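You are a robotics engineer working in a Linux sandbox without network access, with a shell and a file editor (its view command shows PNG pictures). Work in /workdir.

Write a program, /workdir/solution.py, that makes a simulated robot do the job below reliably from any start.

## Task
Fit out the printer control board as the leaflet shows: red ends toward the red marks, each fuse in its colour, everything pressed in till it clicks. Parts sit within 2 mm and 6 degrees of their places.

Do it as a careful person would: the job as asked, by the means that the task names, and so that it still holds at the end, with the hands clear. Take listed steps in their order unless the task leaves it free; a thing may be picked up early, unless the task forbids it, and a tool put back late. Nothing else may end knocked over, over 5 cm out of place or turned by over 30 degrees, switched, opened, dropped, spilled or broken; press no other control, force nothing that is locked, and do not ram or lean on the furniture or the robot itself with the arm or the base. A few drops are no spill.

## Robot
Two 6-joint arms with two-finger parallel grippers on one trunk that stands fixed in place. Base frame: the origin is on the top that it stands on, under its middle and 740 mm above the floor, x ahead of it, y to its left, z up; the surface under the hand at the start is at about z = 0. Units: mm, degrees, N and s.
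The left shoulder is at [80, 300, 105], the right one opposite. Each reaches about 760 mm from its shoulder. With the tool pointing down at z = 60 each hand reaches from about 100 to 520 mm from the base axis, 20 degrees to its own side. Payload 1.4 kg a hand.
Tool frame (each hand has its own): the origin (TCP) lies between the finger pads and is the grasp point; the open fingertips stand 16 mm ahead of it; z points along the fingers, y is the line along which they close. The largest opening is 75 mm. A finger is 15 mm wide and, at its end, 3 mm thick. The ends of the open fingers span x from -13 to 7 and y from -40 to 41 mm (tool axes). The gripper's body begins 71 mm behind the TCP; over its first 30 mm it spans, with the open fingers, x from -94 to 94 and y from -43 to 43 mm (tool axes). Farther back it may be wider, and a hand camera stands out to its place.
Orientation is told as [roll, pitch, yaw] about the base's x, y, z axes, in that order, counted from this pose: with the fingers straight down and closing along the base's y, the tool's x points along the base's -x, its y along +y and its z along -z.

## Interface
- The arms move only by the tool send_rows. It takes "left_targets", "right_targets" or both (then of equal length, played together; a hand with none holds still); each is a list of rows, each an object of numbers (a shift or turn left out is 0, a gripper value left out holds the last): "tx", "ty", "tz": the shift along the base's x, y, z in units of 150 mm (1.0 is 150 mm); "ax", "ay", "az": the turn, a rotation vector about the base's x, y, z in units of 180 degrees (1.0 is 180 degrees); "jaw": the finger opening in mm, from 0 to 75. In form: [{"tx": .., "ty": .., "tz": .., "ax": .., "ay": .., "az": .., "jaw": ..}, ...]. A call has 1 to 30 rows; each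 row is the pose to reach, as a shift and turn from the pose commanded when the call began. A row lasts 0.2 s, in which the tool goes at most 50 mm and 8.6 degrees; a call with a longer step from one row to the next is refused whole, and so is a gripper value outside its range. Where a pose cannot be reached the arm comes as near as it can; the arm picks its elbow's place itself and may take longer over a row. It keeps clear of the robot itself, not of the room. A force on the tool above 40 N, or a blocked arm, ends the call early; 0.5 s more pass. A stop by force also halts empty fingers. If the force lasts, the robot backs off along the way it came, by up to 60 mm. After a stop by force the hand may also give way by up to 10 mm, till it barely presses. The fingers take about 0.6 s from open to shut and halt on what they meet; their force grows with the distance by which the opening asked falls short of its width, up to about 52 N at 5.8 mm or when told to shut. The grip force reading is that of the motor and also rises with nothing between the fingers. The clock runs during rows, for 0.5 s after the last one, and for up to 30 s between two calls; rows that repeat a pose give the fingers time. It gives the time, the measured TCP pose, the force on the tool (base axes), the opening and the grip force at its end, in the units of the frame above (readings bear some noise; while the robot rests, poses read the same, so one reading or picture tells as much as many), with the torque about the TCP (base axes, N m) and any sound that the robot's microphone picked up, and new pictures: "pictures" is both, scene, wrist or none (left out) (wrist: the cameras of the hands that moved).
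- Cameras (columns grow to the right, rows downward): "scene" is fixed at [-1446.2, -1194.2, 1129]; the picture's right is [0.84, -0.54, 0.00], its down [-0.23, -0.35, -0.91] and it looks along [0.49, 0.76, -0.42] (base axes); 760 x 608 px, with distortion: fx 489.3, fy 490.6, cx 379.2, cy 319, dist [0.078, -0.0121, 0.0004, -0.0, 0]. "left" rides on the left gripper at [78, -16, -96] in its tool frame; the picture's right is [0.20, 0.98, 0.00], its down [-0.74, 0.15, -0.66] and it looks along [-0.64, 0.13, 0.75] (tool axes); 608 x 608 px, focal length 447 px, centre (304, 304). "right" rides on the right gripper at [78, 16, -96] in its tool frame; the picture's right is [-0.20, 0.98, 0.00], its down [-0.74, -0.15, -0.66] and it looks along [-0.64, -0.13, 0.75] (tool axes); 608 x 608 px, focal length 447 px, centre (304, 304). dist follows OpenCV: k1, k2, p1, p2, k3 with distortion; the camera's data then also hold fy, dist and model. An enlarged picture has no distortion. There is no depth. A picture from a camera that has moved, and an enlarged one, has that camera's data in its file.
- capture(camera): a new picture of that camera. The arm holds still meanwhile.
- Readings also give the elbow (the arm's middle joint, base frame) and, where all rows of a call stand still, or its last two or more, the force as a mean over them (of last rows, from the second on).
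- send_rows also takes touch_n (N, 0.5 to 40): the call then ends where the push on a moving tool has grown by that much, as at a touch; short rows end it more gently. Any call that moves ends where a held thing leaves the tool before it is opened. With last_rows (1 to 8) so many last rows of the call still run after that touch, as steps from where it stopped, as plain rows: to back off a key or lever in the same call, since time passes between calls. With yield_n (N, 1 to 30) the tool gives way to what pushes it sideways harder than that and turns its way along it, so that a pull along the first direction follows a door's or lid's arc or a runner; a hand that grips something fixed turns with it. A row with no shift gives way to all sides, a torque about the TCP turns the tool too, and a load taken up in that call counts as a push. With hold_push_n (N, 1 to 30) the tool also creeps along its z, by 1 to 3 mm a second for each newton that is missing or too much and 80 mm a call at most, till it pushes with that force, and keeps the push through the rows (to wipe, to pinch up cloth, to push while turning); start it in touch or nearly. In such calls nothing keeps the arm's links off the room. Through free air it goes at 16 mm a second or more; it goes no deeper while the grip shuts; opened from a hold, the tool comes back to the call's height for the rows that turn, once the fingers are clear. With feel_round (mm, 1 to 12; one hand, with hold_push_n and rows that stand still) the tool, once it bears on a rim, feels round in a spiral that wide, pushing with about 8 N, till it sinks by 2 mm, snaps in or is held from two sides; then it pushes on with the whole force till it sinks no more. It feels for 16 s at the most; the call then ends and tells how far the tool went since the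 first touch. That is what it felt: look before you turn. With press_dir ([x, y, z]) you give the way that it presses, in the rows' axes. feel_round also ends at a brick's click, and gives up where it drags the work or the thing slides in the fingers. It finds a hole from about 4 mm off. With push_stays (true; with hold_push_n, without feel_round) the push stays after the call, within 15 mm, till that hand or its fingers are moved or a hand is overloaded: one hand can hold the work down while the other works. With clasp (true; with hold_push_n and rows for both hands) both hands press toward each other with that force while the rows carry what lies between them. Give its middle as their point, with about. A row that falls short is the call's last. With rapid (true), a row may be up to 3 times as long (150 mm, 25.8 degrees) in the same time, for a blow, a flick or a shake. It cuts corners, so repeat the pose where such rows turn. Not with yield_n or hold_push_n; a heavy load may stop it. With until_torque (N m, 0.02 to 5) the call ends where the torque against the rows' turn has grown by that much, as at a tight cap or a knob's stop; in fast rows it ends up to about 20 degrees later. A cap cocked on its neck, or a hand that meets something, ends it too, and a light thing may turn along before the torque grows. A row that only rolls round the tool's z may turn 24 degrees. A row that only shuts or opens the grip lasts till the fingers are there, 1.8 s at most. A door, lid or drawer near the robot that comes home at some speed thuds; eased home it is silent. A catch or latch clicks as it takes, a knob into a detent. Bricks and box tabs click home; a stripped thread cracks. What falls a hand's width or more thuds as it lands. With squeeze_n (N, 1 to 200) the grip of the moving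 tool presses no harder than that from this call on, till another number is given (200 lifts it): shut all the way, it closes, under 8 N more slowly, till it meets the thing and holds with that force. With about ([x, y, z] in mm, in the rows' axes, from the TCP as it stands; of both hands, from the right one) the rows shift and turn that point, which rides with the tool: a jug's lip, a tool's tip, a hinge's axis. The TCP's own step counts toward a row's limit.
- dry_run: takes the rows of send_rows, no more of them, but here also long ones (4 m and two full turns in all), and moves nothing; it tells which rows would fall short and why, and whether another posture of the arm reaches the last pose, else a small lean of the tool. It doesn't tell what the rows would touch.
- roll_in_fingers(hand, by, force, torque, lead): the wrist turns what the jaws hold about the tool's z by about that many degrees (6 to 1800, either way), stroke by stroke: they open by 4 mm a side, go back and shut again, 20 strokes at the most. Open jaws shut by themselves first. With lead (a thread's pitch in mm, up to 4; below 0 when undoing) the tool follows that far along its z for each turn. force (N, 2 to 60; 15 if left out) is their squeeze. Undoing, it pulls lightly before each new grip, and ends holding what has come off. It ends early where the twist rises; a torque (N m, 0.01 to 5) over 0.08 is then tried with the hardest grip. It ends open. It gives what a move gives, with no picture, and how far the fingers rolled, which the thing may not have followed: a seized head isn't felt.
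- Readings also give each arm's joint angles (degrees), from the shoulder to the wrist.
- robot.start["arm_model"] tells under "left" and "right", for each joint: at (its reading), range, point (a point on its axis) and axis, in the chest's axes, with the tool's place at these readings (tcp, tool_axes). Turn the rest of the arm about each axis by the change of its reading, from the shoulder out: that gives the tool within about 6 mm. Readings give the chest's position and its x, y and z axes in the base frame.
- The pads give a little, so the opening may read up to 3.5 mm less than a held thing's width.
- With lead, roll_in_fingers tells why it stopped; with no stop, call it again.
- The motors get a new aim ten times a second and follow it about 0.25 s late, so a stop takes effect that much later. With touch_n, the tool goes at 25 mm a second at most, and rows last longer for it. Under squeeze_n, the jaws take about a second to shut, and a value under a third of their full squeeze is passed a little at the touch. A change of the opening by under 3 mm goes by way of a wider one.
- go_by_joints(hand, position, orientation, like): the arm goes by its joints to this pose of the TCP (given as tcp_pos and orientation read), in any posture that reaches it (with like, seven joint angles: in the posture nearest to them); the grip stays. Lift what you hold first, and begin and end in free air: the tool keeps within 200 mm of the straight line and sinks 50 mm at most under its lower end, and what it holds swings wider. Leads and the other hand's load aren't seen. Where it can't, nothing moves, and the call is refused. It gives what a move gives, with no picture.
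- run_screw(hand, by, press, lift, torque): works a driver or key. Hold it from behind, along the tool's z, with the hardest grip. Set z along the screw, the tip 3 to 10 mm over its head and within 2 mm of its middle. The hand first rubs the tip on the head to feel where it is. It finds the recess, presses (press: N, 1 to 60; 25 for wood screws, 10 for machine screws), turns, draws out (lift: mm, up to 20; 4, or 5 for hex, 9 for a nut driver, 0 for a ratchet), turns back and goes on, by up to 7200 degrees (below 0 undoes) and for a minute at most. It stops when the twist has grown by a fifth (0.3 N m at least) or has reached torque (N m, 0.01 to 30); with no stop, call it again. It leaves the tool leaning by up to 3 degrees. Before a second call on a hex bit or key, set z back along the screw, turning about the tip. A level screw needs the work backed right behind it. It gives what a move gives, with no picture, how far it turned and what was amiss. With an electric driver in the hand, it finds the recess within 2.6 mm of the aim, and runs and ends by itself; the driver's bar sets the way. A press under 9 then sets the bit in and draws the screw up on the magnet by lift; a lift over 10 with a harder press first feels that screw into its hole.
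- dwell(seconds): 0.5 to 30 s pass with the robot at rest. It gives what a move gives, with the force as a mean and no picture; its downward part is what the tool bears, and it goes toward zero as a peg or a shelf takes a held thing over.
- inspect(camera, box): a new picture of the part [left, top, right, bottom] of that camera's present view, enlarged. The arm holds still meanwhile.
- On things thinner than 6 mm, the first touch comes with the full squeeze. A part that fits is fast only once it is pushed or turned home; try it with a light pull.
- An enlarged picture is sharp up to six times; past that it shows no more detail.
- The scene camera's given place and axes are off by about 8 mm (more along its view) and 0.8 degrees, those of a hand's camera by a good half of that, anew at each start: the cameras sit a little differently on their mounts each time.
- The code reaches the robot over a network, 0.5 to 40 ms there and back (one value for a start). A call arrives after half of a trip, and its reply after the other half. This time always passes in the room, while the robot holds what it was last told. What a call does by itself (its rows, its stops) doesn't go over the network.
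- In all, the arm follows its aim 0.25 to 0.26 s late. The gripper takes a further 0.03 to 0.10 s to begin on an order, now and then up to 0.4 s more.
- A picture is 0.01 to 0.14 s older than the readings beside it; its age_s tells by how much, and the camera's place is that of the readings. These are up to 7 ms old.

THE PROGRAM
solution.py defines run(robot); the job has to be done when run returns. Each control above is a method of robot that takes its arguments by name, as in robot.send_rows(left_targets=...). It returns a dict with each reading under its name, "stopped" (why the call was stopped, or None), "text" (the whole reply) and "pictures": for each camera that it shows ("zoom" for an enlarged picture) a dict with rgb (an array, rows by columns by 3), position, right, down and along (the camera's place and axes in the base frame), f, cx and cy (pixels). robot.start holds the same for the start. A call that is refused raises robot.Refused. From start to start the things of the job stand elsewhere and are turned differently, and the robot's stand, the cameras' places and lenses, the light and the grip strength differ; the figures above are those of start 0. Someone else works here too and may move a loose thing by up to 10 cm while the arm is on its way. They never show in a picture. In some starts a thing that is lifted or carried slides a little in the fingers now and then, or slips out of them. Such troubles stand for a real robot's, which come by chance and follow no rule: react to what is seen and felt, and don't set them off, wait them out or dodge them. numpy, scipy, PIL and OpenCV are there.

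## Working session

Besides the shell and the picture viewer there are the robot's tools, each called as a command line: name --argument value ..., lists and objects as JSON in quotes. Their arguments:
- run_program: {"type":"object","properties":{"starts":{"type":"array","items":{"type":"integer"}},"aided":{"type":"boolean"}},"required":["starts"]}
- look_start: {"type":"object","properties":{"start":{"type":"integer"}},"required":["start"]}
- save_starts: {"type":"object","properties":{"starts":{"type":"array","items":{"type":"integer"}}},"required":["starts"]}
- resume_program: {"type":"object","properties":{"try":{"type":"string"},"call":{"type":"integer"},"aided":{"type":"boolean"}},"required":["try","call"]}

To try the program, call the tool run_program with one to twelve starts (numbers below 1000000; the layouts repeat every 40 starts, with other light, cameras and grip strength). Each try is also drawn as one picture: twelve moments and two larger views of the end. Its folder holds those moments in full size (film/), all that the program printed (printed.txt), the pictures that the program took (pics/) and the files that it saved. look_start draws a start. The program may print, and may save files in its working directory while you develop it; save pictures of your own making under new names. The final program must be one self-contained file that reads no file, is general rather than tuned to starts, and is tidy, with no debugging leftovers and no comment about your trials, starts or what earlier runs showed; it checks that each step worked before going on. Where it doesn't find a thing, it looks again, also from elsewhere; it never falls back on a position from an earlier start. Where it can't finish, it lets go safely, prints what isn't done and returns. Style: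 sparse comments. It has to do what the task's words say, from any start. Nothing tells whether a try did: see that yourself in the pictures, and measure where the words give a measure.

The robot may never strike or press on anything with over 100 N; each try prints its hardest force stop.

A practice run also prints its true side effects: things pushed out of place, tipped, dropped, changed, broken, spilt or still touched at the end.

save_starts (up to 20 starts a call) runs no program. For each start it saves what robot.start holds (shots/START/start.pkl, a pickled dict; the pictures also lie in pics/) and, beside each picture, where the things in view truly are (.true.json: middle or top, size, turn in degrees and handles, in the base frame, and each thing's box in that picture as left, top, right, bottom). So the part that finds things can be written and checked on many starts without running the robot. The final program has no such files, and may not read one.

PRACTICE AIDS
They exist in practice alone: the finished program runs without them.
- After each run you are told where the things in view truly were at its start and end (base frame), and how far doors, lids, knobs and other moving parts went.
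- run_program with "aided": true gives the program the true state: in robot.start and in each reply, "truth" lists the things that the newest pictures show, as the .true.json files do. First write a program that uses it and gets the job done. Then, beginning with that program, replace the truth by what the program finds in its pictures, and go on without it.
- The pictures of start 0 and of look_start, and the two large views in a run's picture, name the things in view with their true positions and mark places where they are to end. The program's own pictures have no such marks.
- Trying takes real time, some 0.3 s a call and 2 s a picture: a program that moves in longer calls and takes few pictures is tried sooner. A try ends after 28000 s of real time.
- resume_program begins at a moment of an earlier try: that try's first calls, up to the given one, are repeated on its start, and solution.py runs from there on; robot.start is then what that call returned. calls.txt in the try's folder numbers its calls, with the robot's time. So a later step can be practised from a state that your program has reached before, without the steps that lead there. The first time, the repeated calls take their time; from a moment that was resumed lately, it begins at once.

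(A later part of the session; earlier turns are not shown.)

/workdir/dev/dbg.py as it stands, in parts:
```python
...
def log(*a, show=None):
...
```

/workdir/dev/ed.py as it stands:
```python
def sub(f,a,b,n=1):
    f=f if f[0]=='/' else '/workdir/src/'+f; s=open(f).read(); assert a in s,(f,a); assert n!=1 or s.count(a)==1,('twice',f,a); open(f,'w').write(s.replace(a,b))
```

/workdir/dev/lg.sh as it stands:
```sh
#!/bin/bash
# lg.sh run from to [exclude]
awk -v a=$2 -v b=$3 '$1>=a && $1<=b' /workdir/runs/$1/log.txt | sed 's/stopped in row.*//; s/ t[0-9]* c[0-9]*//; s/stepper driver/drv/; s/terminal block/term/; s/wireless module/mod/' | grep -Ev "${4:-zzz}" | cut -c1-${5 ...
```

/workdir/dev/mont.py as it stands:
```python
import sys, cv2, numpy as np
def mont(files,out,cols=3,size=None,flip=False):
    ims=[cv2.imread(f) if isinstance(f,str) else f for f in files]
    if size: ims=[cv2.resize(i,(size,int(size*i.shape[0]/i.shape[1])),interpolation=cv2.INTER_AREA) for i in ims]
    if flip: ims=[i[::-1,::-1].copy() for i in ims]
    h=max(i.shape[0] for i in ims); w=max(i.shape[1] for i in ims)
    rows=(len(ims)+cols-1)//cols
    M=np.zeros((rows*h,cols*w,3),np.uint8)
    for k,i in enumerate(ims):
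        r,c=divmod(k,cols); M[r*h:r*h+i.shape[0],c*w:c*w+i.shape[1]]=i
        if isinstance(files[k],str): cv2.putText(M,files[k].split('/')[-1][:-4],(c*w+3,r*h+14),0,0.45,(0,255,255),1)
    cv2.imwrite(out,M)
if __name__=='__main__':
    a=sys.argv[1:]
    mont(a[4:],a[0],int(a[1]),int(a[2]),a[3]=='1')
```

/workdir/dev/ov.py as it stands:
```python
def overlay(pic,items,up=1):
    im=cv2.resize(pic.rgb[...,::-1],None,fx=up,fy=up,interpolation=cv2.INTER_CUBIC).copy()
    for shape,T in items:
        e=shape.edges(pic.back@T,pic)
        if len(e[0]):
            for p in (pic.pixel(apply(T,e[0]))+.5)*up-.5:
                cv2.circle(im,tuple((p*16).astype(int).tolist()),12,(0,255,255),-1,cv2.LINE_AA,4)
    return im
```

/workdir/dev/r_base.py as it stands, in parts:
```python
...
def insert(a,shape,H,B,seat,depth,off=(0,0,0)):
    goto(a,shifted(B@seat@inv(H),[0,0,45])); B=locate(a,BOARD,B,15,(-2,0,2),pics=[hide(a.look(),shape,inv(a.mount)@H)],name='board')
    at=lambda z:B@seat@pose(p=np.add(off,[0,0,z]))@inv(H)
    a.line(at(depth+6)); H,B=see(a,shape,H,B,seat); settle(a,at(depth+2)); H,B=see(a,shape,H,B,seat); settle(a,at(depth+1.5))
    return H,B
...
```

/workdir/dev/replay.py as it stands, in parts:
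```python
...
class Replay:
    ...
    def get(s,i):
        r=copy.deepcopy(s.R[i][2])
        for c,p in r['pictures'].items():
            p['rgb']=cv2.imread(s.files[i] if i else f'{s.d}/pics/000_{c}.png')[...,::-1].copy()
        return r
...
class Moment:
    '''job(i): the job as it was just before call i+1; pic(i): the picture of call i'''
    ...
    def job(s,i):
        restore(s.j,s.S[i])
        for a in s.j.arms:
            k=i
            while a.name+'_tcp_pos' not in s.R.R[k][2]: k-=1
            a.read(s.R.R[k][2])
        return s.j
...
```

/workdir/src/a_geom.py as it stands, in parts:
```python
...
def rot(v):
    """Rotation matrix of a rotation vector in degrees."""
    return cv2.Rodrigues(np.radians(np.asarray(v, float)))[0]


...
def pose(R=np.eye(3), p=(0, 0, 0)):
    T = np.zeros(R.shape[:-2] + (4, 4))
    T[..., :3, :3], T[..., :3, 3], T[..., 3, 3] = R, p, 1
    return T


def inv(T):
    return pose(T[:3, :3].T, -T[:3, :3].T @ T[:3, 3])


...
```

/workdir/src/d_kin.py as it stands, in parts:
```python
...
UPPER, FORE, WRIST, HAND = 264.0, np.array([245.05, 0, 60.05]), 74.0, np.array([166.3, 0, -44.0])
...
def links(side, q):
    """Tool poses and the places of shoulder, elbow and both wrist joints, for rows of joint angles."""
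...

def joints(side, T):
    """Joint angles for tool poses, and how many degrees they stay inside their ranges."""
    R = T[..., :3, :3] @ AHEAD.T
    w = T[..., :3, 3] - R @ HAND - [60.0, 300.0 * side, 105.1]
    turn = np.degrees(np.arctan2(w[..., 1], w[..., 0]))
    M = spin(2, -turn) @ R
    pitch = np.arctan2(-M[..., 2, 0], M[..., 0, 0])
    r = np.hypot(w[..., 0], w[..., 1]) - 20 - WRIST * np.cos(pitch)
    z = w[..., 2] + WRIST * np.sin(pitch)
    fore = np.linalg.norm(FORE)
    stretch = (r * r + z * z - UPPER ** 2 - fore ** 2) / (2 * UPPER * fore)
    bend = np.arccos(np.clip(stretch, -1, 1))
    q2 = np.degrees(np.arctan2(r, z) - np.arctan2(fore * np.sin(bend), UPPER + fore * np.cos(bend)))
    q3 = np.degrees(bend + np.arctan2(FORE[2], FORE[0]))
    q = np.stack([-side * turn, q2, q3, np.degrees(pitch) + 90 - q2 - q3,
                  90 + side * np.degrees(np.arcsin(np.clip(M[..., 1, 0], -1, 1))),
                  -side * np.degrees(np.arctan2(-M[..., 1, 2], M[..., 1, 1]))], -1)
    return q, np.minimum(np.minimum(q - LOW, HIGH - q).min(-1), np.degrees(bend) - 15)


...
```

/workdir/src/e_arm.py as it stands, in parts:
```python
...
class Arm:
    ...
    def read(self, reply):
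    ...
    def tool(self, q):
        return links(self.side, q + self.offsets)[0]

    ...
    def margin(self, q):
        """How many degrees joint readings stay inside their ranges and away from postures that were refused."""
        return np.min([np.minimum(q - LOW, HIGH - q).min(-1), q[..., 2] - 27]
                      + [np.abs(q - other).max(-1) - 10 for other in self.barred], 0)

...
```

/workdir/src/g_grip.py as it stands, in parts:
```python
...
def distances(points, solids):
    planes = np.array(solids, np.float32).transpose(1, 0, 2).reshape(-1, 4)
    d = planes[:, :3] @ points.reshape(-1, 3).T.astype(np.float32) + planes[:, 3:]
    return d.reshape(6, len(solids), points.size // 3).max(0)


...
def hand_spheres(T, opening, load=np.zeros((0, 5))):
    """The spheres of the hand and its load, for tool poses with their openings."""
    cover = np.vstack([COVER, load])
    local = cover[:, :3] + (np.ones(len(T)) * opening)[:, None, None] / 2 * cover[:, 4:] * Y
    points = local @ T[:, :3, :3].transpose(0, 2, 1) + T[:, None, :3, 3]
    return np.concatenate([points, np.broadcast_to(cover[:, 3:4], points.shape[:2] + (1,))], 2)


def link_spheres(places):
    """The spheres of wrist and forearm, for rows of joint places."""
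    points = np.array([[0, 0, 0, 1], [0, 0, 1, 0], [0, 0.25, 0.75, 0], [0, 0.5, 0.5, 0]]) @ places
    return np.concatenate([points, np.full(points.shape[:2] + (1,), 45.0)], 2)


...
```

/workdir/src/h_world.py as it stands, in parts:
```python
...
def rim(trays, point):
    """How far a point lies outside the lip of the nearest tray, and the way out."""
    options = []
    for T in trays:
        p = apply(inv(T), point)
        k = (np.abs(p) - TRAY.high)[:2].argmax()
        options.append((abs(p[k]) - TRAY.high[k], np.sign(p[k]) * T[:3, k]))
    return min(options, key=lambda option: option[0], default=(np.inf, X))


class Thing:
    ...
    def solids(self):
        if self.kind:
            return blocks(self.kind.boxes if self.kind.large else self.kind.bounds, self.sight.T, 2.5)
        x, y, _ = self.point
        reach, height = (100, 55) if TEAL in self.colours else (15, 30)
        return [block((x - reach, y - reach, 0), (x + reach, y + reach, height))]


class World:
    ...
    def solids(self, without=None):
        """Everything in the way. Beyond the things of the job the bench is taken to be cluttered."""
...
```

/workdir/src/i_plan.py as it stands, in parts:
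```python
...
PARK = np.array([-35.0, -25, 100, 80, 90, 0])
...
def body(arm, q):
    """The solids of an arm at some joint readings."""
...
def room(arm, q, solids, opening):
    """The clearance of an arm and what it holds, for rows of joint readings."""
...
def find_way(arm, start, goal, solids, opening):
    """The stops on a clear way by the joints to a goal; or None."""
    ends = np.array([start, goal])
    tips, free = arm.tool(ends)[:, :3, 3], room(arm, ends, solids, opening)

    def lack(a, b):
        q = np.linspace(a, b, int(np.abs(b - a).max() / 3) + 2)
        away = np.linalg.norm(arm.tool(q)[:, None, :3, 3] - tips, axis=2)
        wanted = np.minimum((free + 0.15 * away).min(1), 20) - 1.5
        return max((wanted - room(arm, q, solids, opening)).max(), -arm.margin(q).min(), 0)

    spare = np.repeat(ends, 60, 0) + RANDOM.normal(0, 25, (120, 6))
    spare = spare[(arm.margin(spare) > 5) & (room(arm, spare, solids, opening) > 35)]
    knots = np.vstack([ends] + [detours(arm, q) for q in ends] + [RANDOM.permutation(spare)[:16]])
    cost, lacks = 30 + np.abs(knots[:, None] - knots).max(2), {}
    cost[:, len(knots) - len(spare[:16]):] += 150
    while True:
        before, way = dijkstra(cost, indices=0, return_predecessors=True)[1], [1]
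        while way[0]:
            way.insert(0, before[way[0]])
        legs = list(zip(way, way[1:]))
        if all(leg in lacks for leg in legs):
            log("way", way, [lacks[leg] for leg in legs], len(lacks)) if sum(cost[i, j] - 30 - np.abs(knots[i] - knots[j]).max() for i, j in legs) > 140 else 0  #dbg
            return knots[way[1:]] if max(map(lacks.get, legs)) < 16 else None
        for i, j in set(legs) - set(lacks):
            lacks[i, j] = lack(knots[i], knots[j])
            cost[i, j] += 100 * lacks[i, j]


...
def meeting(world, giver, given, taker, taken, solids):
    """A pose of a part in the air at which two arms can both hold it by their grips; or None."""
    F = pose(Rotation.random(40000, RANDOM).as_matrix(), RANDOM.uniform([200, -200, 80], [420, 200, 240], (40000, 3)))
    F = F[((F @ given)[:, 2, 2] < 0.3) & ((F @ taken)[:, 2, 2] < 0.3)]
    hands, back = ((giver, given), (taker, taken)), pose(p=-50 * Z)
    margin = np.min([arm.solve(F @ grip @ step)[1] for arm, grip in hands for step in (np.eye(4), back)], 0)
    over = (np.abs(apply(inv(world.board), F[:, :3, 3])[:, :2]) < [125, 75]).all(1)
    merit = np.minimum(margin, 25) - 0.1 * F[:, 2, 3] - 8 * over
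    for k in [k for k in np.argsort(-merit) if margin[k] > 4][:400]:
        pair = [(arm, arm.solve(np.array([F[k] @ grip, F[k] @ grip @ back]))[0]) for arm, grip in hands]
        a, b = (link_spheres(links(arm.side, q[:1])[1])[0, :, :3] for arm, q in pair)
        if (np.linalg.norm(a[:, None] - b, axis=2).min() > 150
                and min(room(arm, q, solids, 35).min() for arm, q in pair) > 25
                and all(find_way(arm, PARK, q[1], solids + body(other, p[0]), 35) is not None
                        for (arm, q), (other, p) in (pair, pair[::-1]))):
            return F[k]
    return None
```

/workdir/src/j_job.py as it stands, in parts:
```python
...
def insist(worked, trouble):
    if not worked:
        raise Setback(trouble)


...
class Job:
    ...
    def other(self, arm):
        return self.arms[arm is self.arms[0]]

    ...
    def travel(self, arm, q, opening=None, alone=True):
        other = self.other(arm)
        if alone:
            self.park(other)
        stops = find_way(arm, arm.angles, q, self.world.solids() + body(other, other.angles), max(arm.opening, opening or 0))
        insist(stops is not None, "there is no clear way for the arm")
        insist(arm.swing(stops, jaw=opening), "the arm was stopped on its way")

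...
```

```bash
cd /workdir; cat src/g_grip.py
```

```text
# ---------------------------------------------------------------- clearances and grips
# A solid is six outward planes. Spheres are rows of x, y, z and radius.

def block(low, high):
    return np.c_[np.vstack([np.eye(3), -np.eye(3)]), np.r_[-np.array(high, float), low]]


def blocks(boxes, T=np.eye(4), spare=0.0):
    """The solids of posed boxes, with some mm to spare at their sides."""
    more = np.array([spare, spare, 0]) @ np.abs(T[:3, :3])
    return [block(b[:3] - b[3:6] - more, b[:3] + b[3:6] + more) @ inv(T) for b in np.array(boxes, float)]


def distances(points, solids):
    planes = np.array(solids, np.float32).transpose(1, 0, 2).reshape(-1, 4)
    d = planes[:, :3] @ points.reshape(-1, 3).T.astype(np.float32) + planes[:, 3:]
    return d.reshape(6, len(solids), points.size // 3).max(0)


def clearance(spheres, solids, enough=40.0):
    """For each set of spheres, its least distance from the solids."""
    solids, least = np.array(solids), []
    for part in np.array_split(spheres, len(spheres) // 24 + 1):
        low, high = part[..., :3].min((0, 1), initial=1e4), part[..., :3].max((0, 1), initial=-1e4)
        nearest = solids[..., :3] @ (low + high) / 2 + solids[..., 3] - np.abs(solids[..., :3]) @ (high - low) / 2
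        near = nearest.max(1) < enough + spheres[..., 3].max(initial=0)
        if len(part) and near.any():
            least += list((distances(part[..., :3], solids[near]).min(0).reshape(len(part), -1) - part[..., 3]).min(1))
        else:
            least += [enough] * len(part)
    return np.minimum(least, enough)


def hand_cover():
    """Spheres over the shut hand, each with the side to which it opens."""
    rows = []
    for z in (16, 14.5, 10, 5, -1, -8, -16, -25, -35, -45, -54, -62):
        x0, x1, inner, outer = (np.interp(-z, -FINGER[:, 0], FINGER[:, k]) for k in range(1, 5))
        places = [(x, outer) for x in np.linspace(x0, x1, int((x1 - x0) / (9 - 0.17 * z)) + 2)]
        rows += [[x, s * y, z, 0.05 * (16 - z), s] for s in SIDES for x, y in places + [(x0, inner), (x1, inner)]]
    rows += [[x, y, -88, 22, 0] for x in (-78, -44, -10) for y in (-36, -12, 12, 36)]
    rows += [[82, s * 14, -104, 28, 0] for s in SIDES] + [[40, 0, -118, 26, 0]]
    return np.array(rows + [[-44, 0, z, 40, 0] for z in (-125, -165)])


COVER = hand_cover()
BETWEEN = np.array([[x, 0, 14.5, 0, s] for x in FINGER[1, 1:3] for s in np.linspace(-0.75, 0.75, 7)])


def hand_spheres(T, opening, load=np.zeros((0, 5))):
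    """The spheres of the hand and its load, for tool poses with their openings."""
    cover = np.vstack([COVER, load])
    local = cover[:, :3] + (np.ones(len(T)) * opening)[:, None, None] / 2 * cover[:, 4:] * Y
    points = local @ T[:, :3, :3].transpose(0, 2, 1) + T[:, None, :3, 3]
    return np.concatenate([points, np.broadcast_to(cover[:, 3:4], points.shape[:2] + (1,))], 2)


def link_spheres(places):
    """The spheres of wrist and forearm, for rows of joint places."""
    points = np.array([[0, 0, 0, 1], [0, 0, 1, 0], [0, 0.25, 0.75, 0], [0, 0.5, 0.5, 0]]) @ places
    return np.concatenate([points, np.full(points.shape[:2] + (1,), 45.0)], 2)


def hand_solids(T, least, most):
    """The room that a hand takes while its opening lies between two values."""
    solids = [block((-97, -55, -102), (10, 55, -64)), block((30, -38, -130), (108, 38, -80)),
              block((-80, -36, -215), (30, 36, -100))]
    for s, (a, b) in itertools.product(SIDES, zip(FINGER, FINGER[1:])):
        planes = [[0, 0, 1, -a[0]], [0, 0, -1, b[0]]]
        for k, normal, sign, base in ((1, -X, -1, 0), (2, X, 1, 0), (3, -s * Y, -1, least / 2), (4, s * Y, 1, most / 2)):
            slope = sign * (b[k] - a[k]) / (b[0] - a[0])
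            planes.append(np.r_[normal - slope * Z, slope * a[0] - sign * (a[k] + base)] / np.hypot(1, slope))
        solids.append(np.array(planes))
    return [solid @ inv(T) for solid in solids]


def grips_at(tip, way, across):
    """Tool poses that close along an axis with the fingertips reaching a point, at various leans."""
    corners = np.array([[x, 0, z] for z, x0, x1, _, _ in FINGER[:2] for x in (x0, x1)])
    for lean, s in itertools.product((0, 12, -12, 24, -24, 36, -36, 46, -46), SIDES):
        R = rot(lean * across) @ frame(np.cross(s * across, way), s * across, way)
        depth = corners @ R.T @ way
        weight = np.exp(depth / 2.5)
        lead = R @ (weight @ corners / weight.sum())
        yield lean, pose(R, tip - lead - way * (depth.max() - lead @ way))


class Kind:
    """A kind of part: its shape, its seats on the board, and the grips that hold it.

    A site is: where the fingertips reach, the way they point, the axis and the width they close
    on, how much it is disliked, and whether it is so shallow that the tips go down to the table."""

    def __init__(self, name, boxes, colour, seats, lift, depth, symmetric, rests, sites):
        self.name, self.colour, self.depth, self.symmetric, self.rests = name, colour, depth, symmetric, rests
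        self.boxes = [b for b in boxes if b[6] != GOLD]
        self.large = max(b[3] for b in boxes) > 50
        self.shape = shape = Shape(boxes, 2.0 if self.large else 0.7)
        self.reaches = (9, 6, 4, 3, 2, 1.2) if self.large else (2.5, 2, 1.5, 1, 0.6)
        self.bounds = [(*shape.centre, *(shape.high - shape.low) / 2)]
        self.seats = [pose(p=(x, y, PCB + lift)) for x, y in seats]
        self.turns = [np.eye(4), pose(rot(180 * Z))][:1 + symmetric]
        rows = [(G, width, dislike + (lean / 30) ** 2 * (1.2 if shallow else 0.4), shallow)
                for tip, way, across, width, dislike, shallow in sites
                for lean, G in grips_at(np.array(tip, float), way, across)]
        grips, widths, costs, shallow = map(np.array, zip(*rows))
        ok = clearance(hand_spheres(grips, widths) * [1, 1, 1, 0], blocks(self.boxes)) > -0.3
        self.grips, self.widths, self.costs, self.shallow = grips[ok], widths[ok], costs[ok], shallow[ok]
        self.gapes = np.maximum(self.widths + 8, [self.span(grip) + 7 for grip in self.grips])

    def span(self, grip):
        """How wide the part is between the fingers and just past their tips."""
        x, y, z = apply(inv(grip), self.shape.point).T
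        return 2 * np.abs(y[(np.abs(x) < 8) & (z < 18.5)]).max(initial=0)

    def alike(self, g):
        """Which grips are much like one of them."""
        return (self.widths == self.widths[g]) & (self.grips[:, :3, 2] @ self.grips[g, :3, 2] > 0.95)

    def passing(self, grip, width):
        """How awkward it is to pass the part from a grip to each grip of the other hand."""
        cost = np.full(len(self.grips), np.inf)
        some = self.grips[:, :3, 2] @ grip[:3, 2] < 0.45
        grips, widths, giver = self.grips[some], self.widths[some], hand_solids(grip, width, width + 6)
        room = np.minimum(*(clearance(hand_spheres(grips, widths + more), giver) for more in (0, 9)))
        cost[some] = np.where(room > 1.0, 4 * ramp(room, 4, 1) + self.costs[some], np.inf)
        return cost

    @cached_property
    def passes(self):
        return np.array([self.passing(grip, width) for grip, width in zip(self.grips, self.widths)])


def both(*sites):
    """Sites together with their images under a half turn about z."""
    half = np.array([-1, -1, 1])
    return list(sites) + [(tip * half, way * half, *rest) for tip, way, *rest in sites]


def make_kinds():
    driver = [((0, -1, 12), -Z, X, 10.3, 0, False), ((0, -1, 15.5), -Z, X, 10.3, 0.7, False),
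              ((0, 1.2, 11.8), -Z, Y, 18.4, 0.7, False),
              ((0, 0, 13), Z, Y, 20.6, 1, False), ((0, 0, 11), Z, X, 15.5, 1, False)]
    driver += [((-s, 1.2, 17.8), -s * X, Y, 18.4, 0.8, False) for s in SIDES]
    driver += both(((-2, 0, 8), -X, Y, 20.6, 0.5, False), ((-1, 0, 12.5), -X, Y, 20.6, 1, False),
                   ((0, -2, 7), -Y, X, 15.5, 1, False),
                   ((-2, 0, 11), -X, Z, 22, 4, False), ((0, -2, 11), -Y, Z, 22, 4, False))
    fuse = [((0, 0, 11.5), -Z, X, 5, 0, False), ((0, 0, 14.5), -Z, X, 5, 0.7, False),
            ((0, 0, 11.5), -Z, Y, 19.1, 1, False), ((0, 0, 12), Z, Y, 19.1, 1, False), ((0, 0, 12), Z, X, 5, 1, False)]
    fuse += both(((-1, 0, 7), -X, Y, 19.1, 0, True), ((-1, 0, 12), -X, Y, 19.1, 0.3, True),
                 ((0, 0, 6), -Y, X, 5, 1, False), ((0, 0, 12), -Y, X, 5, 1, False))
    terminal = [((0, 0, z), -Z, axis, width, cost + (z > 15) / 2, False)
                for z in (13, 17) for axis, width, cost in ((Y, 13.1, 0), (X, 20.3, 0.3))]
    terminal += [((0, 0, 15), Z, Y, 13.1, 1, False), ((0, 0, 15), Z, X, 20.3, 1, False)]
    terminal += both(((0, -2, 9), -Y, X, 20.3, 0.5, False), ((-2, 0, 9), -X, Y, 13.1, 0.5, False),
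                     ((0, -2, 11.5), -Y, Z, 23.1, 3, False), ((-2, 0, 11.5), -X, Z, 23.1, 3, False))
    module = [((0, 0, 6.9), -Z, Y, 27, 0, False), ((0, -2, 10.6), -Z, X, 13.2, 0.5, False),
              ((0, 0, 7.2), -Z, X, 22.6, 1.8, False),
              ((0, 0, 12), Z, X, 22.6, 1, False), ((0, 0, 12), Z, Y, 27, 1, False)]
    module += both(((0, 0, 7), -X, Y, 27, 1, False), ((0, 0, 7), -Y, X, 22.6, 1, False),
                   ((0, 0, 7.3), -X, Z, 14.6, 4, False), ((0, 0, 7.3), -Y, Z, 14.6, 4, False))
    bridge = [((0, 0, 20), -Z, Y, 44, 0, False)]
    bridge += both(((70, 0, 42), Z, Y, 44, 3, False), ((74, 0, 32), -Y, Z, 4, 3, False), ((-74, 0, 32), -Y, Z, 4, 3, False))
    return [Kind("stepper driver", driver_boxes(), BLUE, [(k * 33, 22) for k in range(-2, 3)], 2.5, 6, False,
                 [-Z, unit(0.2 * Z + X), unit(0.2 * Z - X)], driver),
            Kind("blue fuse", fuse_boxes(BLUE), BLUE, [(-46, -27)], 2, 6.5, True, [X, -X], fuse),
            Kind("red fuse", fuse_boxes(RED), RED, [(-78, -27)], 2, 6.5, True, [X, -X], fuse),
            Kind("terminal block", terminal_boxes(), GREEN, [(-8, -30), (31, -30)], 0.5, 8, True, [-Z, Y, -Y], terminal),
            Kind("wireless module", module_boxes(), RED, [(74, -26)], 1.5, 7, False, [-Z], module),
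            Kind("fan bridge", bridge_boxes(), TEAL, [(0, 22)], 0, 12, True, [-Z], bridge)]
```

```bash
cd /workdir; cat > /tmp/a.py <<'EOF'
import sys; sys.path.insert(0,'/workdir/dev')
from replay import *
M=Moment('041_start128')
for i in range(362,369):
    n,k,r=M.R.R[i]
    j=M.job(i)
    print(i,n,[ (a.name, np.round(r.get(a.name+'_joint angles',[]),0), a.angles.round(0), a.T[:3,3].round(0)) for a in j.arms])
n,k,r=M.R.R[365]
print(r['text'][:900])
j=M.job(364); a=j.arms[1]
for row in k['right_targets']:
    T=pose(rot(180*np.array([row['ax'],row['ay'],row['az']]))@a.reading[:3,:3], a.reading[:3,3]+150*np.array([row['tx'],row['ty'],row['tz']]))
    print(joints(-1,T)[0].round(0), T[:3,3].round(0))
EOF
OMP_NUM_THREADS=1 python /tmp/a.py
```

```text
362 send_rows [('left', array([73., 23.,  0., 80., 67., 90., 10.]), array([73., 23., 80., 67., 90., 10.]), array([165., -50., 107.])), ('right', array([-35., -25.,   0., 100.,  80.,  90.,  -0.]), array([-35., -25., 100.,  80.,  90.,  -0.]), array([ 213., -408.,  230.]))]
363 inspect [('left', array([], dtype=float64), array([73., 23., 80., 67., 90., 10.]), array([165., -50., 107.])), ('right', array([], dtype=float64), array([-35., -25., 100.,  80.,  90.,  -0.]), array([ 213., -408.,  230.]))]
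364 send_rows [('left', array([ 55.,   5.,   0., 111.,  26.,  67.,  91.]), array([ 55.,   5., 111.,  27.,  67.,  91.]), array([216., -97., 135.])), ('right', array([-35., -25.,   0., 100.,  80.,  90.,  -0.]), array([-35., -25., 100.,  80.,  90.,  -0.]), array([ 213., -408.,  230.]))]
365 send_rows [('left', array([ 55.,   5.,   0., 111.,  26.,  67.,  91.]), array([ 55.,   5., 111.,  26.,  67.,  91.]), array([216., -97., 135.])), ('right', array([ 42., -57.,   0., 102.,  71.,  86., -15.]), array([-141.,  -36.,  105.,  175.,   97.,  164.]), array([ 159., -216.,  323.]))]
366 send_rows [('left', array([ 55.,   5.,   0., 111.,  26.,  67.,  91.]), array([ 55.,   5., 111.,  26.,  67.,  91.]), array([216., -97., 135.])), ('right', array([ 41., -57.,   0., 102.,  71.,  85., -16.]), array([-138.,  -36.,  105.,  175.,   95.,  165.]), array([ 159., -216.,  323.]))]
367 send_rows [('left', array([-36., -25.,   0., 100.,  80.,  89.,  -0.]), array([-35., -25., 100.,  80.,  89.,  -0.]), array([210., 409., 227.])), ('right', array([ 41., -57.,   0., 102.,  71.,  85., -16.]), array([-143.,  -36.,  105.,  175.,   99.,  163.]), array([ 159., -216.,  323.]))]
368 send_rows [('left', array([-36., -25.,   0., 100.,  80.,  89.,  -0.]), array([-35., -25., 100.,  80.,  89.,  -0.]), array([210., 409., 227.])), ('right', array([ 41., -57.,   0., 102.,  71.,  85., -16.]), array([-143.,  -36.,  105.,  175.,   99.,  163.]), array([ 159., -216.,  323.]))]
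clock: 543.4
left_tcp_pos: [213.1, -103.0, 144.6]
left_orientation: [-38.9, 18.7, 21.9]
left_ft_force: [0.2, -0.1, -1.4]
left_moment: [0.06, -0.02, 0.0]
left_grip_width: 17.6
left_grip_force: 51.8
left_joint angles: [55.2, 5.4, 0.0, 111.1, 26.5, 67.4, 91.4]
left_elbow: [86.3, 264.5, 367.2]
right_tcp_pos: [153.5, -214.6, 318.9]
right_orientation: [-24.3, -60.8, 74.0]
right_ft_force: [-1.3, -1.6, 0.8]
right_moment: [0.0, 0.05, -0.08]
right_grip_width: 14.4
right_grip_force: 0.0
right_joint angles: [41.6, -57.0, 0.0, 102.2, 71.3, 85.5, -15.2]
right_elbow: [-90.7, -435.6, 248.7]
right hand out of reach, approached as far as the arm can: row 19 (row 19: the arm can't take that pose from this posture; short by 7.0 mm and 3.0 degrees)
right joints allow a turn about the tool's z of: [0.0, 0.0]
chest position: [0.0, 0.0, 104.9]
chest axes: [[1.0, 0.0, 0.0], [0.0, 1.0, 0.0], [0.0, 0.0, 1.0]]
[-31. -28.  97.  80.  87.   2.] [ 225. -390.  253.]
[-28. -32.  95.  80.  85.   4.] [ 229. -368.  275.]
[-24. -35.  93.  80.  82.   6.] [ 228. -345.  296.]
[-20. -38.  91.  80.  80.   9.] [ 223. -322.  317.]
[-16. -42.  89.  79.  78.  11.] [ 212. -300.  338.]
[-12. -45.  87.  79.  76.  13.] [ 197. -278.  357.]
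[ 169.  -28.   88.  184.  108. -166.] [ 178. -259.  374.]
[ 174.  -23.   87.  186.  110. -164.] [ 155. -242.  390.]
[ 177.  -19.   86.  187.  112. -162.] [ 128. -228.  405.]
[-179.  -14.   85.  188.  114. -160.] [  98. -217.  417.]
[-176.   -9.   84.  190.  117. -158.] [  65. -210.  426.]
[-172.   -5.   83.  191.  119. -156.] [  31. -207.  433.]
[-164.  -11.   87.  188.  113. -163.] [  60. -220.  417.]
[-158.  -16.   91.  185.  108. -169.] [  85. -225.  399.]
[-151.  -21.   94.  183.  103. -175.] [ 106. -227.  381.]
[-146.  -26.   97.  181.   99.  180.] [ 123. -225.  364.]
[-141.  -30.  100.  179.   96.  175.] [ 137. -222.  346.]
[-137.  -34.  103.  177.   93.  169.] [ 148. -217.  329.]
[ 59. -57. 103.  71. 101. -10.] [ 158. -211.  313.]
[ 57. -56. 107.  70.  98. -18.] [ 165. -205.  298.]
[ 60. -55. 110.  69. 100. -22.] [ 171. -199.  284.]
[ 65. -54. 113.  68. 103. -26.] [ 175. -193.  270.]
[ 69. -54. 116.  67. 106. -30.] [ 178. -187.  257.]
[ 73. -53. 119.  66. 109. -34.] [ 180. -181.  245.]
[ 77. -52. 121.  65. 112. -38.] [ 181. -175.  234.]
[ 81. -52. 124.  64. 115. -42.] [ 181. -169.  224.]
[ 85. -51. 127.  64. 118. -45.] [ 180. -163.  214.]
[ 88. -50. 129.  63. 121. -49.] [ 178. -157.  205.]
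[ 92. -50. 132.  62. 124. -52.] [ 176. -152.  197.]
[ 96. -49. 134.  61. 127. -56.] [ 173. -146.  190.]
```

```bash
cd /workdir; cat dev/lib.py | head -30; cat > /tmp/a.py <<'EOF'
import sys; sys.path.insert(0,'/workdir/dev')
from replay import *
import replay, lib
def goal_of(M,i,arm):
    # where the arm ended after the calls that follow i
    k=i+1
    while M.R.R[k+1][0]=='send_rows' and arm.name+'_targets' in M.R.R[k+1][1] and len(M.R.R[k][1][arm.name+'_targets'])==30: k+=1
    r=M.R.R[k][2]; return np.array(r[arm.name+'_joint angles'])[[0,1,3,4,5,6]]
for run_,calls in (('041_start128',[363]),('041_start138',[332,333,339,341]),('041_start137',[402,403]),('041_start125',[336,337]),('041_start127',[378,379]),('041_start130',[347,348]),('041_start136',[272,273])):
    M=Moment(run_)
    for i in calls:
        j=M.job(i); arm=j.arms['right_targets' in M.R.R[i+1][1]]; other=j.other(arm)
        g=goal_of(M,i,arm); W=j.world.solids(); solids=W+body(other,other.angles)
        q=np.linspace(arm.angles,g,30)
        T,pl=links(arm.side,q+arm.offsets); S=np.hstack([hand_spheres(T,arm.opening),link_spheres(pl)])
        d=distances(S[...,:3],solids).reshape(len(solids),*S.shape[:2])-S[...,3]
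        s,k,b=np.unravel_index(d.argmin(),d.shape)
        print(run_,i,arm.name,'held' if arm.held else '',arm.angles.round(),g.round(),'min %.0f solid %d/%d at %d sphere %d r%.0f'%(d.min(),s,len(W),k,b,S[k,b,3]),S[k,b,:3].round(),'ends',d[:,0].min().round(),d[:,-1].min().round(), 'tcp',T[-1,:3,3].round())
EOF
OMP_NUM_THREADS=1 python /tmp/a.py
```

```text
import glob,pickle,json,sys,time,copy,types
exec(''.join(open(f).read() for f in sorted(glob.glob('/workdir/src/[a-z]_*.py'))))
exec(open('/workdir/dev/dbg.py').read())
from mont import mont
np.set_printoptions(precision=2,suppress=True,linewidth=180)
exec(open('/workdir/dev/ov.py').read())
class Fake:
    def __init__(s,start): s.start=start
def start_of(n): return pickle.load(open(f'/workdir/shots/{n}/start.pkl','rb'))
def tfrom(t):
    R=rot([0,0,t['yaw']]); return pose(R,[t['centre'][0],t['centre'][1],0])
KIND={'stepper driver':'driver','red fuse':'red fuse','blue fuse':'blue fuse','terminal block':'terminal','wireless module':'module','fan bridge':'bridge'}
def survey_file(n): return sorted(glob.glob(f'/workdir/runs/02[2-6]_start{n}/survey.pkl'))[-1]
def truth(n):
    try: return json.load(open(f'/workdir/dev/truth/{n}.json'))
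    except FileNotFoundError: pass
    out=[]
    for t in pickle.load(open(survey_file(n),'rb'))['truth']:
        if not any(o['name']==t['name'] and np.linalg.norm(np.subtract(o['centre'],t['centre']))<4 for o in out): out.append(t)
    json.dump(out,open(f'/workdir/dev/truth/{n}.json','w')); return out
def load_survey(n):
    d=pickle.load(open(survey_file(n),'rb')); s=d['start']
    A={h:Arm(Fake(s),h) for h in('left','right')}; pics=[]
    for h,q,o,p in d['pics']:
        a=A[h]; a.angles,a.opening=q,o; p['rgb']=cv2.imdecode(p['rgb'],1); pics.append(Picture(p,a))
    for a in A.values(): a.balance=white_balance([p for p in pics if p.arm is a])
    return A,pics
def load_cal(n):
    A,pics=load_survey(n); c=pickle.load(open(f'/workdir/dev/truth/cal{n}.pkl','rb'))
    for h,a in A.items(): a.seat=c[h][0]; a.adjust(c[h][1])
041_start128 363 left held [73. 23. 80. 67. 90. 10.] [ 55.   5. 111.  26.  67.  91.] min 29 solid 6/70 at 10 sphere 170 r28 [ 93. -14. 194.] ends 45.0 62.0 tcp [216. -97. 135.]
041_start138 332 right held [68. 13. 93. 62. 88. 11.] [47. 30. 77. 40. 46. 74.] min 50 solid 31/70 at 7 sphere 10 r0 [210.  38.  88.] ends 55.0 72.0 tcp [300. 132. 160.]
041_start138 333 left  [-34. -25. 100.  80.  90.   0.] [ 47. -27. 126.  67. 130. -39.] min 8 solid 79/70 at 26 sphere 160 r22 [256. 181. 248.] ends 99.0 13.0 tcp [267. 255. 176.]
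041_start138 339 left  [ 70.   2.  93.  78. 118. -50.] [-34. -26. 101.  79.  90.  -0.] min 45 solid 6/70 at 0 sphere 177 r45 [126.  96. 400.] ends 45.0 90.0 tcp [229. 403. 230.]
041_start138 341 left  [-34. -26. 101.  79.  90.  -0.] [ 77.   3. 153. -50. 120. -97.] min -6 solid 71/70 at 27 sphere 149 r4 [186. -79. 190.] ends 90.0 -0.0 tcp [247. -55. 127.]
041_start137 402 left held [ 58.  29.  72.  80.  81. -89.] [ 44.  21. 100.  48.  51.  86.] min 50 solid 12/70 at 14 sphere 7 r0 [237. -25.  63.] ends 65.0 55.0 tcp [238. -76. 102.]
041_start137 403 right  [-37. -26. 101.  80.  89.  -1.] [ 93. -27. 135.  52. 129. -50.] min -20 solid 71/70 at 23 sphere 158 r22 [204. -92. 240.] ends 83.0 23.0 tcp [ 188. -109.  146.]
041_start125 336 left held [ 42.  47.  45.  82.  97. -91.] [49. 30. 87. 57. 49. 82.] min 5 solid 47/70 at 15 sphere 7 r0 [328. -38.  53.] ends 58.0 29.0 tcp [ 229. -111.  109.]
041_start125 337 right  [-35. -25. 100.  80.  89.  -0.] [104. -30. 140.  62. 141. -29.] min -23 solid 71/70 at 21 sphere 158 r22 [ 210. -126.  241.] ends 93.0 25.0 tcp [ 170. -142.  142.]
041_start127 378 right held [ 27.  45.  45.  84.  87. -52.] [48. 23. 98. 13. 49. 62.] min 47 solid 1/70 at 1 sphere 158 r22 [523. -73. 203.] ends 48.0 89.0 tcp [297. 132. 141.]
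041_start127 379 left  [-36. -24.  99.  81.  89.  -1.] [ 87. -21. 138.  60. 150. -66.] min -1 solid 71/70 at 26 sphere 161 r22 [176.  82. 194.] ends 102.0 16.0 tcp [228. 142. 167.]
041_start130 347 right held [62. 19. 86. 74. 94. 37.] [ 45.  20. 104.  12.  50.  86.] min 35 solid 31/70 at 10 sphere 0 r0 [226.  71.  74.] ends 47.0 47.0 tcp [281. 137. 142.]
041_start130 348 left  [-34. -25.  99.  80.  90.   0.] [ 97. -14. 140.  65. 154. -48.] min -7 solid 71/70 at 20 sphere 175 r45 [171. 147. 257.] ends 85.0 18.0 tcp [213. 153. 160.]
041_start136 272 right held [ 45.  32.  66.  75.  89. -20.] [29. 34. 82. 49. 40. 31.] min 33 solid 51/70 at 22 sphere 5 r0 [357.  31.  86.] ends 70.0 39.0 tcp [365.  18. 106.]
041_start136 273 left  [-35. -25.  99.  80.  90.   0.] [ 76.  15. 115.  38. 151. -67.] min 2 solid 71/70 at 24 sphere 175 r45 [232.  31. 224.] ends 98.0 21.0 tcp [296.  22. 129.]
```

```bash
cd /workdir; cat > /tmp/e1.py <<'EOF'
import sys; sys.path.insert(0,'/workdir/dev')
from ed import sub
sub('d_kin.py','''def joints(side, T):''','''def outreach(q):
    """How far the wrist lies ahead of the first joint's axis. Near that axis the arm loses its way."""
    upper, fore, wrist = np.radians(np.cumsum(np.moveaxis(q, -1, 0)[1:4], 0))
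    return 20 + UPPER * np.sin(upper) + FORE[0] * np.sin(fore) - FORE[2] * np.cos(fore) + WRIST * np.sin(wrist)


def joints(side, T):''')
sub('e_arm.py','''q[..., 2] - 27]''','''q[..., 2] - 27, outreach(q) / 2 - 18]''')
sub('i_plan.py','''    """The stops on a clear way by the joints to a goal; or None."""
    ends = np.array([start, goal])
    tips, free = arm.tool(ends)[:, :3, 3], room(arm, ends, solids, opening)
''','''    """The stops on a way by the joints to a goal, and how much clearance it lacks."""
    ends = np.array([start, goal])
    tips, free, least = arm.tool(ends)[:, :3, 3], room(arm, ends, solids, opening), min(*arm.margin(ends), 0)
''')
sub('i_plan.py''','''-arm.margin(q).min(), 0)''','''2 * (least - arm.margin(q).min()), 0)''')
sub('i_plan.py','''            return knots[way[1:]] if max(map(lacks.get, legs)) < 16 else None
''','''            return knots[way[1:]], max(map(lacks.get, legs))
''')
sub('i_plan.py','''    for k in [k for k in np.argsort(-merit) if margin[k] > 4][:400]:
''','''    options = []
    for k in [k for k in np.argsort(-merit) if margin[k] > 4][:400]:
''')
sub('i_plan.py','''        if (np.linalg.norm(a[:, None] - b, axis=2).min() > 150
                and min(room(arm, q, solids, 35).min() for arm, q in pair) > 25
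                and all(find_way(arm, PARK, q[1], solids + body(other, p[0]), 35) is not None
                        for (arm, q), (other, p) in (pair, pair[::-1]))):
            return F[k]
    return None''','''        if np.linalg.norm(a[:, None] - b, axis=2).min() > 150 and min(room(arm, q, solids, 35).min() for arm, q in pair) > 25:
            ways = [find_way(arm, PARK, q[1], solids + body(other, p[0]), 35) for (arm, q), (other, p) in (pair, pair[::-1])]
            options.append((max(lack for _, lack in ways), k))
            if options[-1][0] < 1 or len(options) > 20:
                break
    lack, k = min(options, default=(np.inf, 0))
    log("meeting", len(options), lack, F[k, :3, 3])  #dbg
    return F[k] if lack < 12 else None''')
sub('j_job.py','''        stops = find_way(arm, arm.angles, q, self.world.solids() + body(other, other.angles), max(arm.opening, opening or 0))
        insist(stops is not None, "there is no clear way for the arm")
''','''        solids = self.world.solids() + body(other, other.angles)
        stops, lack = find_way(arm, arm.angles, q, solids, max(arm.opening, opening or 0))
        log("way", len(stops), lack) if lack > 1 else 0  #dbg
        insist(lack < 16, "there is no clear way for the arm")
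''')
s=open('/workdir/src/i_plan.py').read()
s='\n'.join(l for l in s.split('\n') if 'log("way", way' not in l); open('/workdir/src/i_plan.py','w').write(s)
EOF
python /tmp/e1.py; cat > dev/t_meet.py <<'EOF'
import os
from replay import *
import lib
os.makedirs('/tmp/h2',exist_ok=True); os.chdir('/tmp/h2')
LAST=[]
lib.log=lambda *a,**k: LAST.append(a)
q=np.array([[-35.0, -25, 100, 80, 90, 0],[42,-57,102,71,86,-15]]); print(outreach(q), links(1,q)[1][:,3]-[60,300,0])
for g in sys.argv[1:]:
  for d in sorted(glob.glob('/workdir/runs/'+g)):
    M=None; out=[]
    for l in open(d+'/log.txt'):
        if 'STEP pass' in l and len(out)<3:
            M=M or Moment(os.path.basename(d)); i=int(l.split()[0]); g=int(l.split()[-1]); j=M.job(i); giver=[a for a in j.arms if a.held][0]
            t0=time.time()
            T=meeting(j.world,giver,inv(giver.held.T),j.other(giver),giver.held.kind.grips[g],j.world.solids())
            out.append('%d:%s %s/n%d/lack%.1f/%.0fs'%(i,giver.held.kind.name[:4],'ok' if T is not None else 'NONE',LAST[-1][1],LAST[-1][2],time.time()-t0))
    if out: print(os.path.basename(d),*out,flush=True)
EOF
cd dev; OMP_NUM_THREADS=1 python t_meet.py '041_*' '040_*'
```

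```text
[160.86  -4.08] [[131.77  92.27 398.73]
 [ -3.03   2.73 432.18]]
041_start121 297:blue ok/n1/lack0.0/0s 343:red  ok/n1/lack0.0/0s
041_start125 287:blue ok/n1/lack0.0/0s 336:red  ok/n1/lack0.0/0s
041_start126 315:blue ok/n1/lack0.0/0s 386:red  ok/n1/lack0.0/0s
041_start127 327:blue ok/n1/lack0.0/0s 378:red  ok/n1/lack0.7/0s
041_start128 318:blue ok/n1/lack0.0/0s 363:red  ok/n1/lack0.0/0s 378:red  ok/n1/lack0.7/0s
041_start130 286:blue ok/n1/lack0.2/0s 347:red  ok/n2/lack0.0/0s
041_start131 336:blue ok/n1/lack0.0/0s 379:red  ok/n1/lack0.0/0s 542:wire ok/n1/lack0.0/0s
041_start132 432:blue ok/n1/lack0.0/0s 509:red  ok/n1/lack0.0/0s
041_start136 272:blue ok/n1/lack0.0/0s 317:red  ok/n1/lack0.0/0s
041_start137 402:blue ok/n1/lack0.0/0s 445:red  ok/n2/lack0.0/0s
041_start138 332:blue ok/n1/lack0.0/0s 339:blue ok/n1/lack0.0/0s 386:red  ok/n1/lack0.3/0s
041_start139 270:blue ok/n1/lack0.0/0s 313:red  ok/n1/lack0.0/0s
040_start103 292:blue ok/n1/lack0.0/0s 358:red  ok/n1/lack0.0/0s 432:term ok/n1/lack0.0/0s
040_start104 288:blue ok/n1/lack0.0/0s 305:blue ok/n1/lack0.0/0s 325:blue ok/n1/lack0.0/0s
040_start83 347:blue ok/n1/lack0.0/0s 430:red  ok/n1/lack0.0/0s
040_start86 304:blue ok/n1/lack0.0/0s
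040_start92 349:blue ok/n1/lack0.0/0s 356:blue ok/n3/lack0.0/0s 386:blue ok/n1/lack0.0/0s
040_start93 302:blue ok/n1/lack0.0/0s 374:red  ok/n1/lack0.0/0s
040_start94 181:step ok/n1/lack0.0/0s 347:step ok/n1/lack0.0/0s 416:blue ok/n2/lack0.0/0s
040_start95 299:blue ok/n1/lack0.0/0s 360:red  ok/n1/lack0.0/0s 428:term ok/n1/lack0.0/0s
```

```bash
cd /workdir; dev/lg.sh 041_start132 238 425 | cut -c1-150 | head -90
```

```text
238 let go 19.30 [1.2 0.9 0.8]
241 board [ 0.9 1.1 0.5 -0.1 -0.1 0.2] 0.95
241 confirm [ 0. -0.1 0.3 0.4 0.1 0.1] 0.73
241 DRAG blue fuse [ 421.5 -281.5 2.3] right [ 0. 0. -1.] 0.00 [ 8.7 -49.2 0. ]
244 follow blue fuse [ 3.2 -2.1 -1. -0.1 -1.9 0.7] 0.88 0.84 0.88
246 follow blue fuse [ 0.3 -0.4 -0.3 -0.1 -0.2 -0.2] 0.94 0.84 0.94
248 down [ 1.1 0. -1. ] 
249 drag [ 4.2 -41.1 -0.2] [-3.4 2.9 5.5]
250 drag [ 4.5 -42.6 -0.1] [-5.3 2.3 4.1]
251 drag [ 6.4 -48.5 0. ] [-4.5 3. 4.4]
252 drag [ 6.9 -50.6 0. ] [-5.4 2.6 3.1]
252 dragged [ 6.9 -50.6 0. ] 0.00 [-5.4 2.6 3.1]
256 board [ 0.4 1. 0.7 -0.2 0.6 0.1] 0.92
260 candidates (([ 430. -334.] {2}))
263 tray [ 2.9 1.9 -0. 0. 0. -0. ] 0.19
263 recognise [ 431.7 -322.5 10. ] (blue fuse 0.85)
263 identified [ 430.4 -331.2 2.2] (blue fuse [-1. 0. 0.1] 60.68 0.85)
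263 PICK blue fuse [ 430.4 -331.2 2.2] right 171 19.10 0.77 [ 0.2 0.4 -0.9]
265 follow blue fuse [ 1.4 0.8 -0.5 0.2 1.7 0. ] 0.83 0.83 0.83
267 follow blue fuse [-0.1 0. -0. -0. 0. -0. ] 0.19 -0.31 0.19
267 SETBACK the blue fuse is no longer as it was (None None)
271 board [ 1.4 -1.8 0.3 -0.5 -0.2 -0.1] 0.91
275 candidates (([ 430. -331.] {2}))
278 tray [ 0.9 0. 0. -0. -0. 0.1] 0.78
278 recognise [ 428.2 -334.2 10. ] (blue fuse 0.73)
281 tray [-0. -0. -0. -0. 0. 0.3] 0.59
281 recognise [ 430.5 -327.3 2.6] (blue fuse 0.75)
281 identified [ 428.7 -330.1 2.4] (blue fuse [-1. 0. 0.] 72.91 0.75)
281 PICK blue fuse [ 428.7 -330.1 2.4] right 171 19.10 3.98 [ 0.2 0.4 -0.9]
283 follow blue fuse [ 1.1 -0.8 0.4 0.1 -1.8 0. ] 0.83 0.85 0.83
285 follow blue fuse [ 1. 1.2 0.4 -0.1 -0.3 0. ] 0.34 0.06 0.34
285 SETBACK the blue fuse is no longer as it was (None None)
289 board [-0.6 -0.1 -0.1 -0.5 -0.2 0. ] 0.92
293 candidates (([ 429. -329.] {2}))
296 tray [ 0.2 -0. 0. 0. -0. -0.4] 0.82
296 recognise [ 428.4 -334.1 10. ] (blue fuse 0.74)
299 tray [-0.2 0. -0. -0. 0. 0.3] 0.58
299 recognise [ 430.5 -327.1 2.6] (blue fuse 0.76)
299 identified [ 428.8 -330. 2.4] (blue fuse [-1. 0. 0.] 69.61 0.76)
299 DRAG blue fuse [ 428.8 -330. 2.4] right [ 0. 0. -1.] 0.00 [ 4.2 -23.6 0. ]
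299 way (0 18 1) (0 0) 31
301 follow blue fuse [ 3.7 -1.8 -0. 0.1 0.4 0.4] 0.84 0.88 0.84
303 follow blue fuse [ 0.1 -0.1 0.2 0.2 -0.4 -0. ] 0.70 0.87 0.70
305 down [ 0. 0.4 -1.4] 
306 drag [ 0.2 -16.8 0.6] [-4.4 3.2 6. ]
307 drag [ 0.6 -17.5 0.8] [-5.9 1.5 3.8]
308 drag [ 0.8 -22.1 0.6] [-4.4 3.5 4.7]
309 drag [ 1.4 -24. 1.1] [-5.3 2.4 3. ]
309 dragged [ 1.4 -24. 1.1] 0.00 [-5.3 2.4 3. ]
313 board [-0.9 2.8 0.1 -0.4 0.5 0.1] 0.88
317 candidates (([ 432. -355.] {2}))
320 tray [ 1.8 -2.2 0. -0. -0. -0.2] 0.64
320 recognise [ 431.6 -346.6 10. ] (blue fuse 0.78)
320 identified [ 432.1 -352.4 2.2] (blue fuse [-1. -0. 0.1] 58.90 0.78)
320 PICK blue fuse [ 432.1 -352.4 2.2] right 163 19.10 0.00 [ 0. 0.1 -1. ]
322 follow blue fuse [ 0.6 1.9 0.1 -0.2 -0.1 0.1] 0.90 0.87 0.76
324 follow blue fuse [ 0.9 0.5 0.3 -0. 0.3 0.1] 0.30 0.41 0.30
324 SETBACK the blue fuse is no longer as it was (None None)
328 board [ 0.9 -1.3 0. -0.4 -0.1 0. ] 0.91
332 candidates (([ 430. -351.] {2}))
335 tray [ 0.6 0.5 -0. -0. 0. -0.2] 0.13
335 recognise [ 435.5 -345.6 10. ] (blue fuse 0.95)
335 identified [ 432.8 -352.4 2.4] (blue fuse [-1. -0. 0.1] 51.16 0.95)
335 PICK blue fuse [ 432.8 -352.4 2.4] right 163 19.10 3.00 [ 0.1 0.1 -1. ]
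337 follow blue fuse [2.8 1.9 0.2 0. 1.3 0.5] 0.89 0.83 0.89
339 follow blue fuse [-0.1 0.8 0.3 -0.1 0.1 0.7] 0.32 0.36 0.32
339 SETBACK the blue fuse is no longer as it was (None None)
343 board [ 0.2 0.3 0.3 -0.4 -0.2 -0.2] 0.91
347 candidates (([ 431. -350.] {2}))
350 tray [ 0.7 0.8 -0. -0. 0. -0.1] 0.07
350 recognise [ 435.3 -345.1 10. ] (blue fuse 0.95)
350 identified [ 432.6 -351.9 2.4] (blue fuse [-1. -0. 0.1] 51.15 0.95)
350 DRAG blue fuse [ 432.6 -351.9 2.4] right [ 0. 0. -1.] 0.00 [24. 0. 0.]
352 follow blue fuse [ 3.1 1. -1.2 0.3 0.6 1.3] 0.70 0.87 0.70
354 follow blue fuse [ 0.7 -0.2 1.3 0.2 1. -0.4] 0.94 0.89 0.94
357 down [-0.2 0.2 -1.8] 
358 drag [13.6 -0.4 1.5] [-7.3 0.4 4.1]
359 drag [15. 0.2 1.6] [-5.2 0.5 3.8]
360 drag [21.9 -0.2 1.5] [-7.2 0.2 3.9]
361 drag [23.8 -0.1 1.4] [-6. 0. 3.]
361 dragged [23.8 -0.1 1.4] 0.00 [-6. 0. 3.]
365 board [-0.8 2.1 0.3 -0.3 0.5 0. ] 0.89
369 candidates (([ 456. -351.] {2}))
371 recognise [ 454.6 -348.3 10. ] (blue fuse 0.78)
371 identified [ 455.1 -354.4 2.2] (blue fuse [-1. -0. 0.1] 59.06 0.78)
371 PICK blue fuse [ 455.1 -354.4 2.2] right 171 19.10 1.25 [ 0.2 0.4 -0.9]
373 follow blue fuse [-0.6 1.2 2. -0.3 -0.1 -0.4] 0.28 0.20 0.28
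373 SETBACK the blue fuse is no longer as it was (None None)
375 board [ 1.2 -1.6 0.2 -0.5 -0.2 -0. ] 0.91
379 candidates (([ 455. -352.] {2}))
```

```bash
cd /workdir; cat >> /tmp/a.py <<'EOF'
        st,l=find_way(arm,arm.angles,g,solids,arm.opening); print('     ',len(st),round(float(l),1),outreach(g).round())
EOF
OMP_NUM_THREADS=1 python /tmp/a.py | cut -c1-110; cd runs/041_start132; python /workdir/dev/mont.py /tmp/m.png 4 380 0 o0265_follow.jpg o0267_follow.jpg o0285_follow.jpg o0322_follow.jpg o0324_follow.jpg o0339_follow.jpg o0373_follow.jpg o0354_follow.jpg
```

```text
041_start128 363 left held [73. 23. 80. 67. 90. 10.] [ 55.   5. 111.  26.  67.  91.] min 29 solid 6/70 at 10 s
      1 0.0 335.0
041_start138 332 right held [68. 13. 93. 62. 88. 11.] [47. 30. 77. 40. 46. 74.] min 50 solid 31/70 at 7 sphere
      1 0.0 444.0
041_start138 333 left  [-34. -25. 100.  80.  90.   0.] [ 47. -27. 126.  67. 130. -39.] min 8 solid 79/70 at 26
      2 0.2 170.0
041_start138 339 left  [ 70.   2.  93.  78. 118. -50.] [-34. -26. 101.  79.  90.  -0.] min 45 solid 6/70 at 0 
      1 0.0 159.0
041_start138 341 left  [-34. -26. 101.  79.  90.  -0.] [ 77.   3. 153. -50. 120. -97.] min -6 solid 71/70 at 2
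      3 8.5 260.0
041_start137 402 left held [ 58.  29.  72.  80.  81. -89.] [ 44.  21. 100.  48.  51.  86.] min 50 solid 12/70 
      1 0.0 369.0
041_start137 403 right  [-37. -26. 101.  80.  89.  -1.] [ 93. -27. 135.  52. 129. -50.] min -20 solid 71/70 at
      2 0.0 177.0
041_start125 336 left held [ 42.  47.  45.  82.  97. -91.] [49. 30. 87. 57. 49. 82.] min 5 solid 47/70 at 15 s
      2 0.0 406.0
041_start125 337 right  [-35. -25. 100.  80.  89.  -0.] [104. -30. 140.  62. 141. -29.] min -23 solid 71/70 at
      2 0.0 149.0
041_start127 378 right held [ 27.  45.  45.  84.  87. -52.] [48. 23. 98. 13. 49. 62.] min 47 solid 1/70 at 1 s
      1 0.0 418.0
041_start127 379 left  [-36. -24.  99.  81.  89.  -1.] [ 87. -21. 138.  60. 150. -66.] min -1 solid 71/70 at 2
      2 5.8 173.0
041_start130 347 right held [62. 19. 86. 74. 94. 37.] [ 45.  20. 104.  12.  50.  86.] min 35 solid 31/70 at 10
      1 0.0 399.0
041_start130 348 left  [-34. -25.  99.  80.  90.   0.] [ 97. -14. 140.  65. 154. -48.] min -7 solid 71/70 at 2
      3 0.0 175.0
041_start136 272 right held [ 45.  32.  66.  75.  89. -20.] [29. 34. 82. 49. 40. 31.] min 33 solid 51/70 at 22
      1 0.0 433.0
041_start136 273 left  [-35. -25.  99.  80.  90.   0.] [ 76.  15. 115.  38. 151. -67.] min 2 solid 71/70 at 24
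      2 0.5 329.0
```

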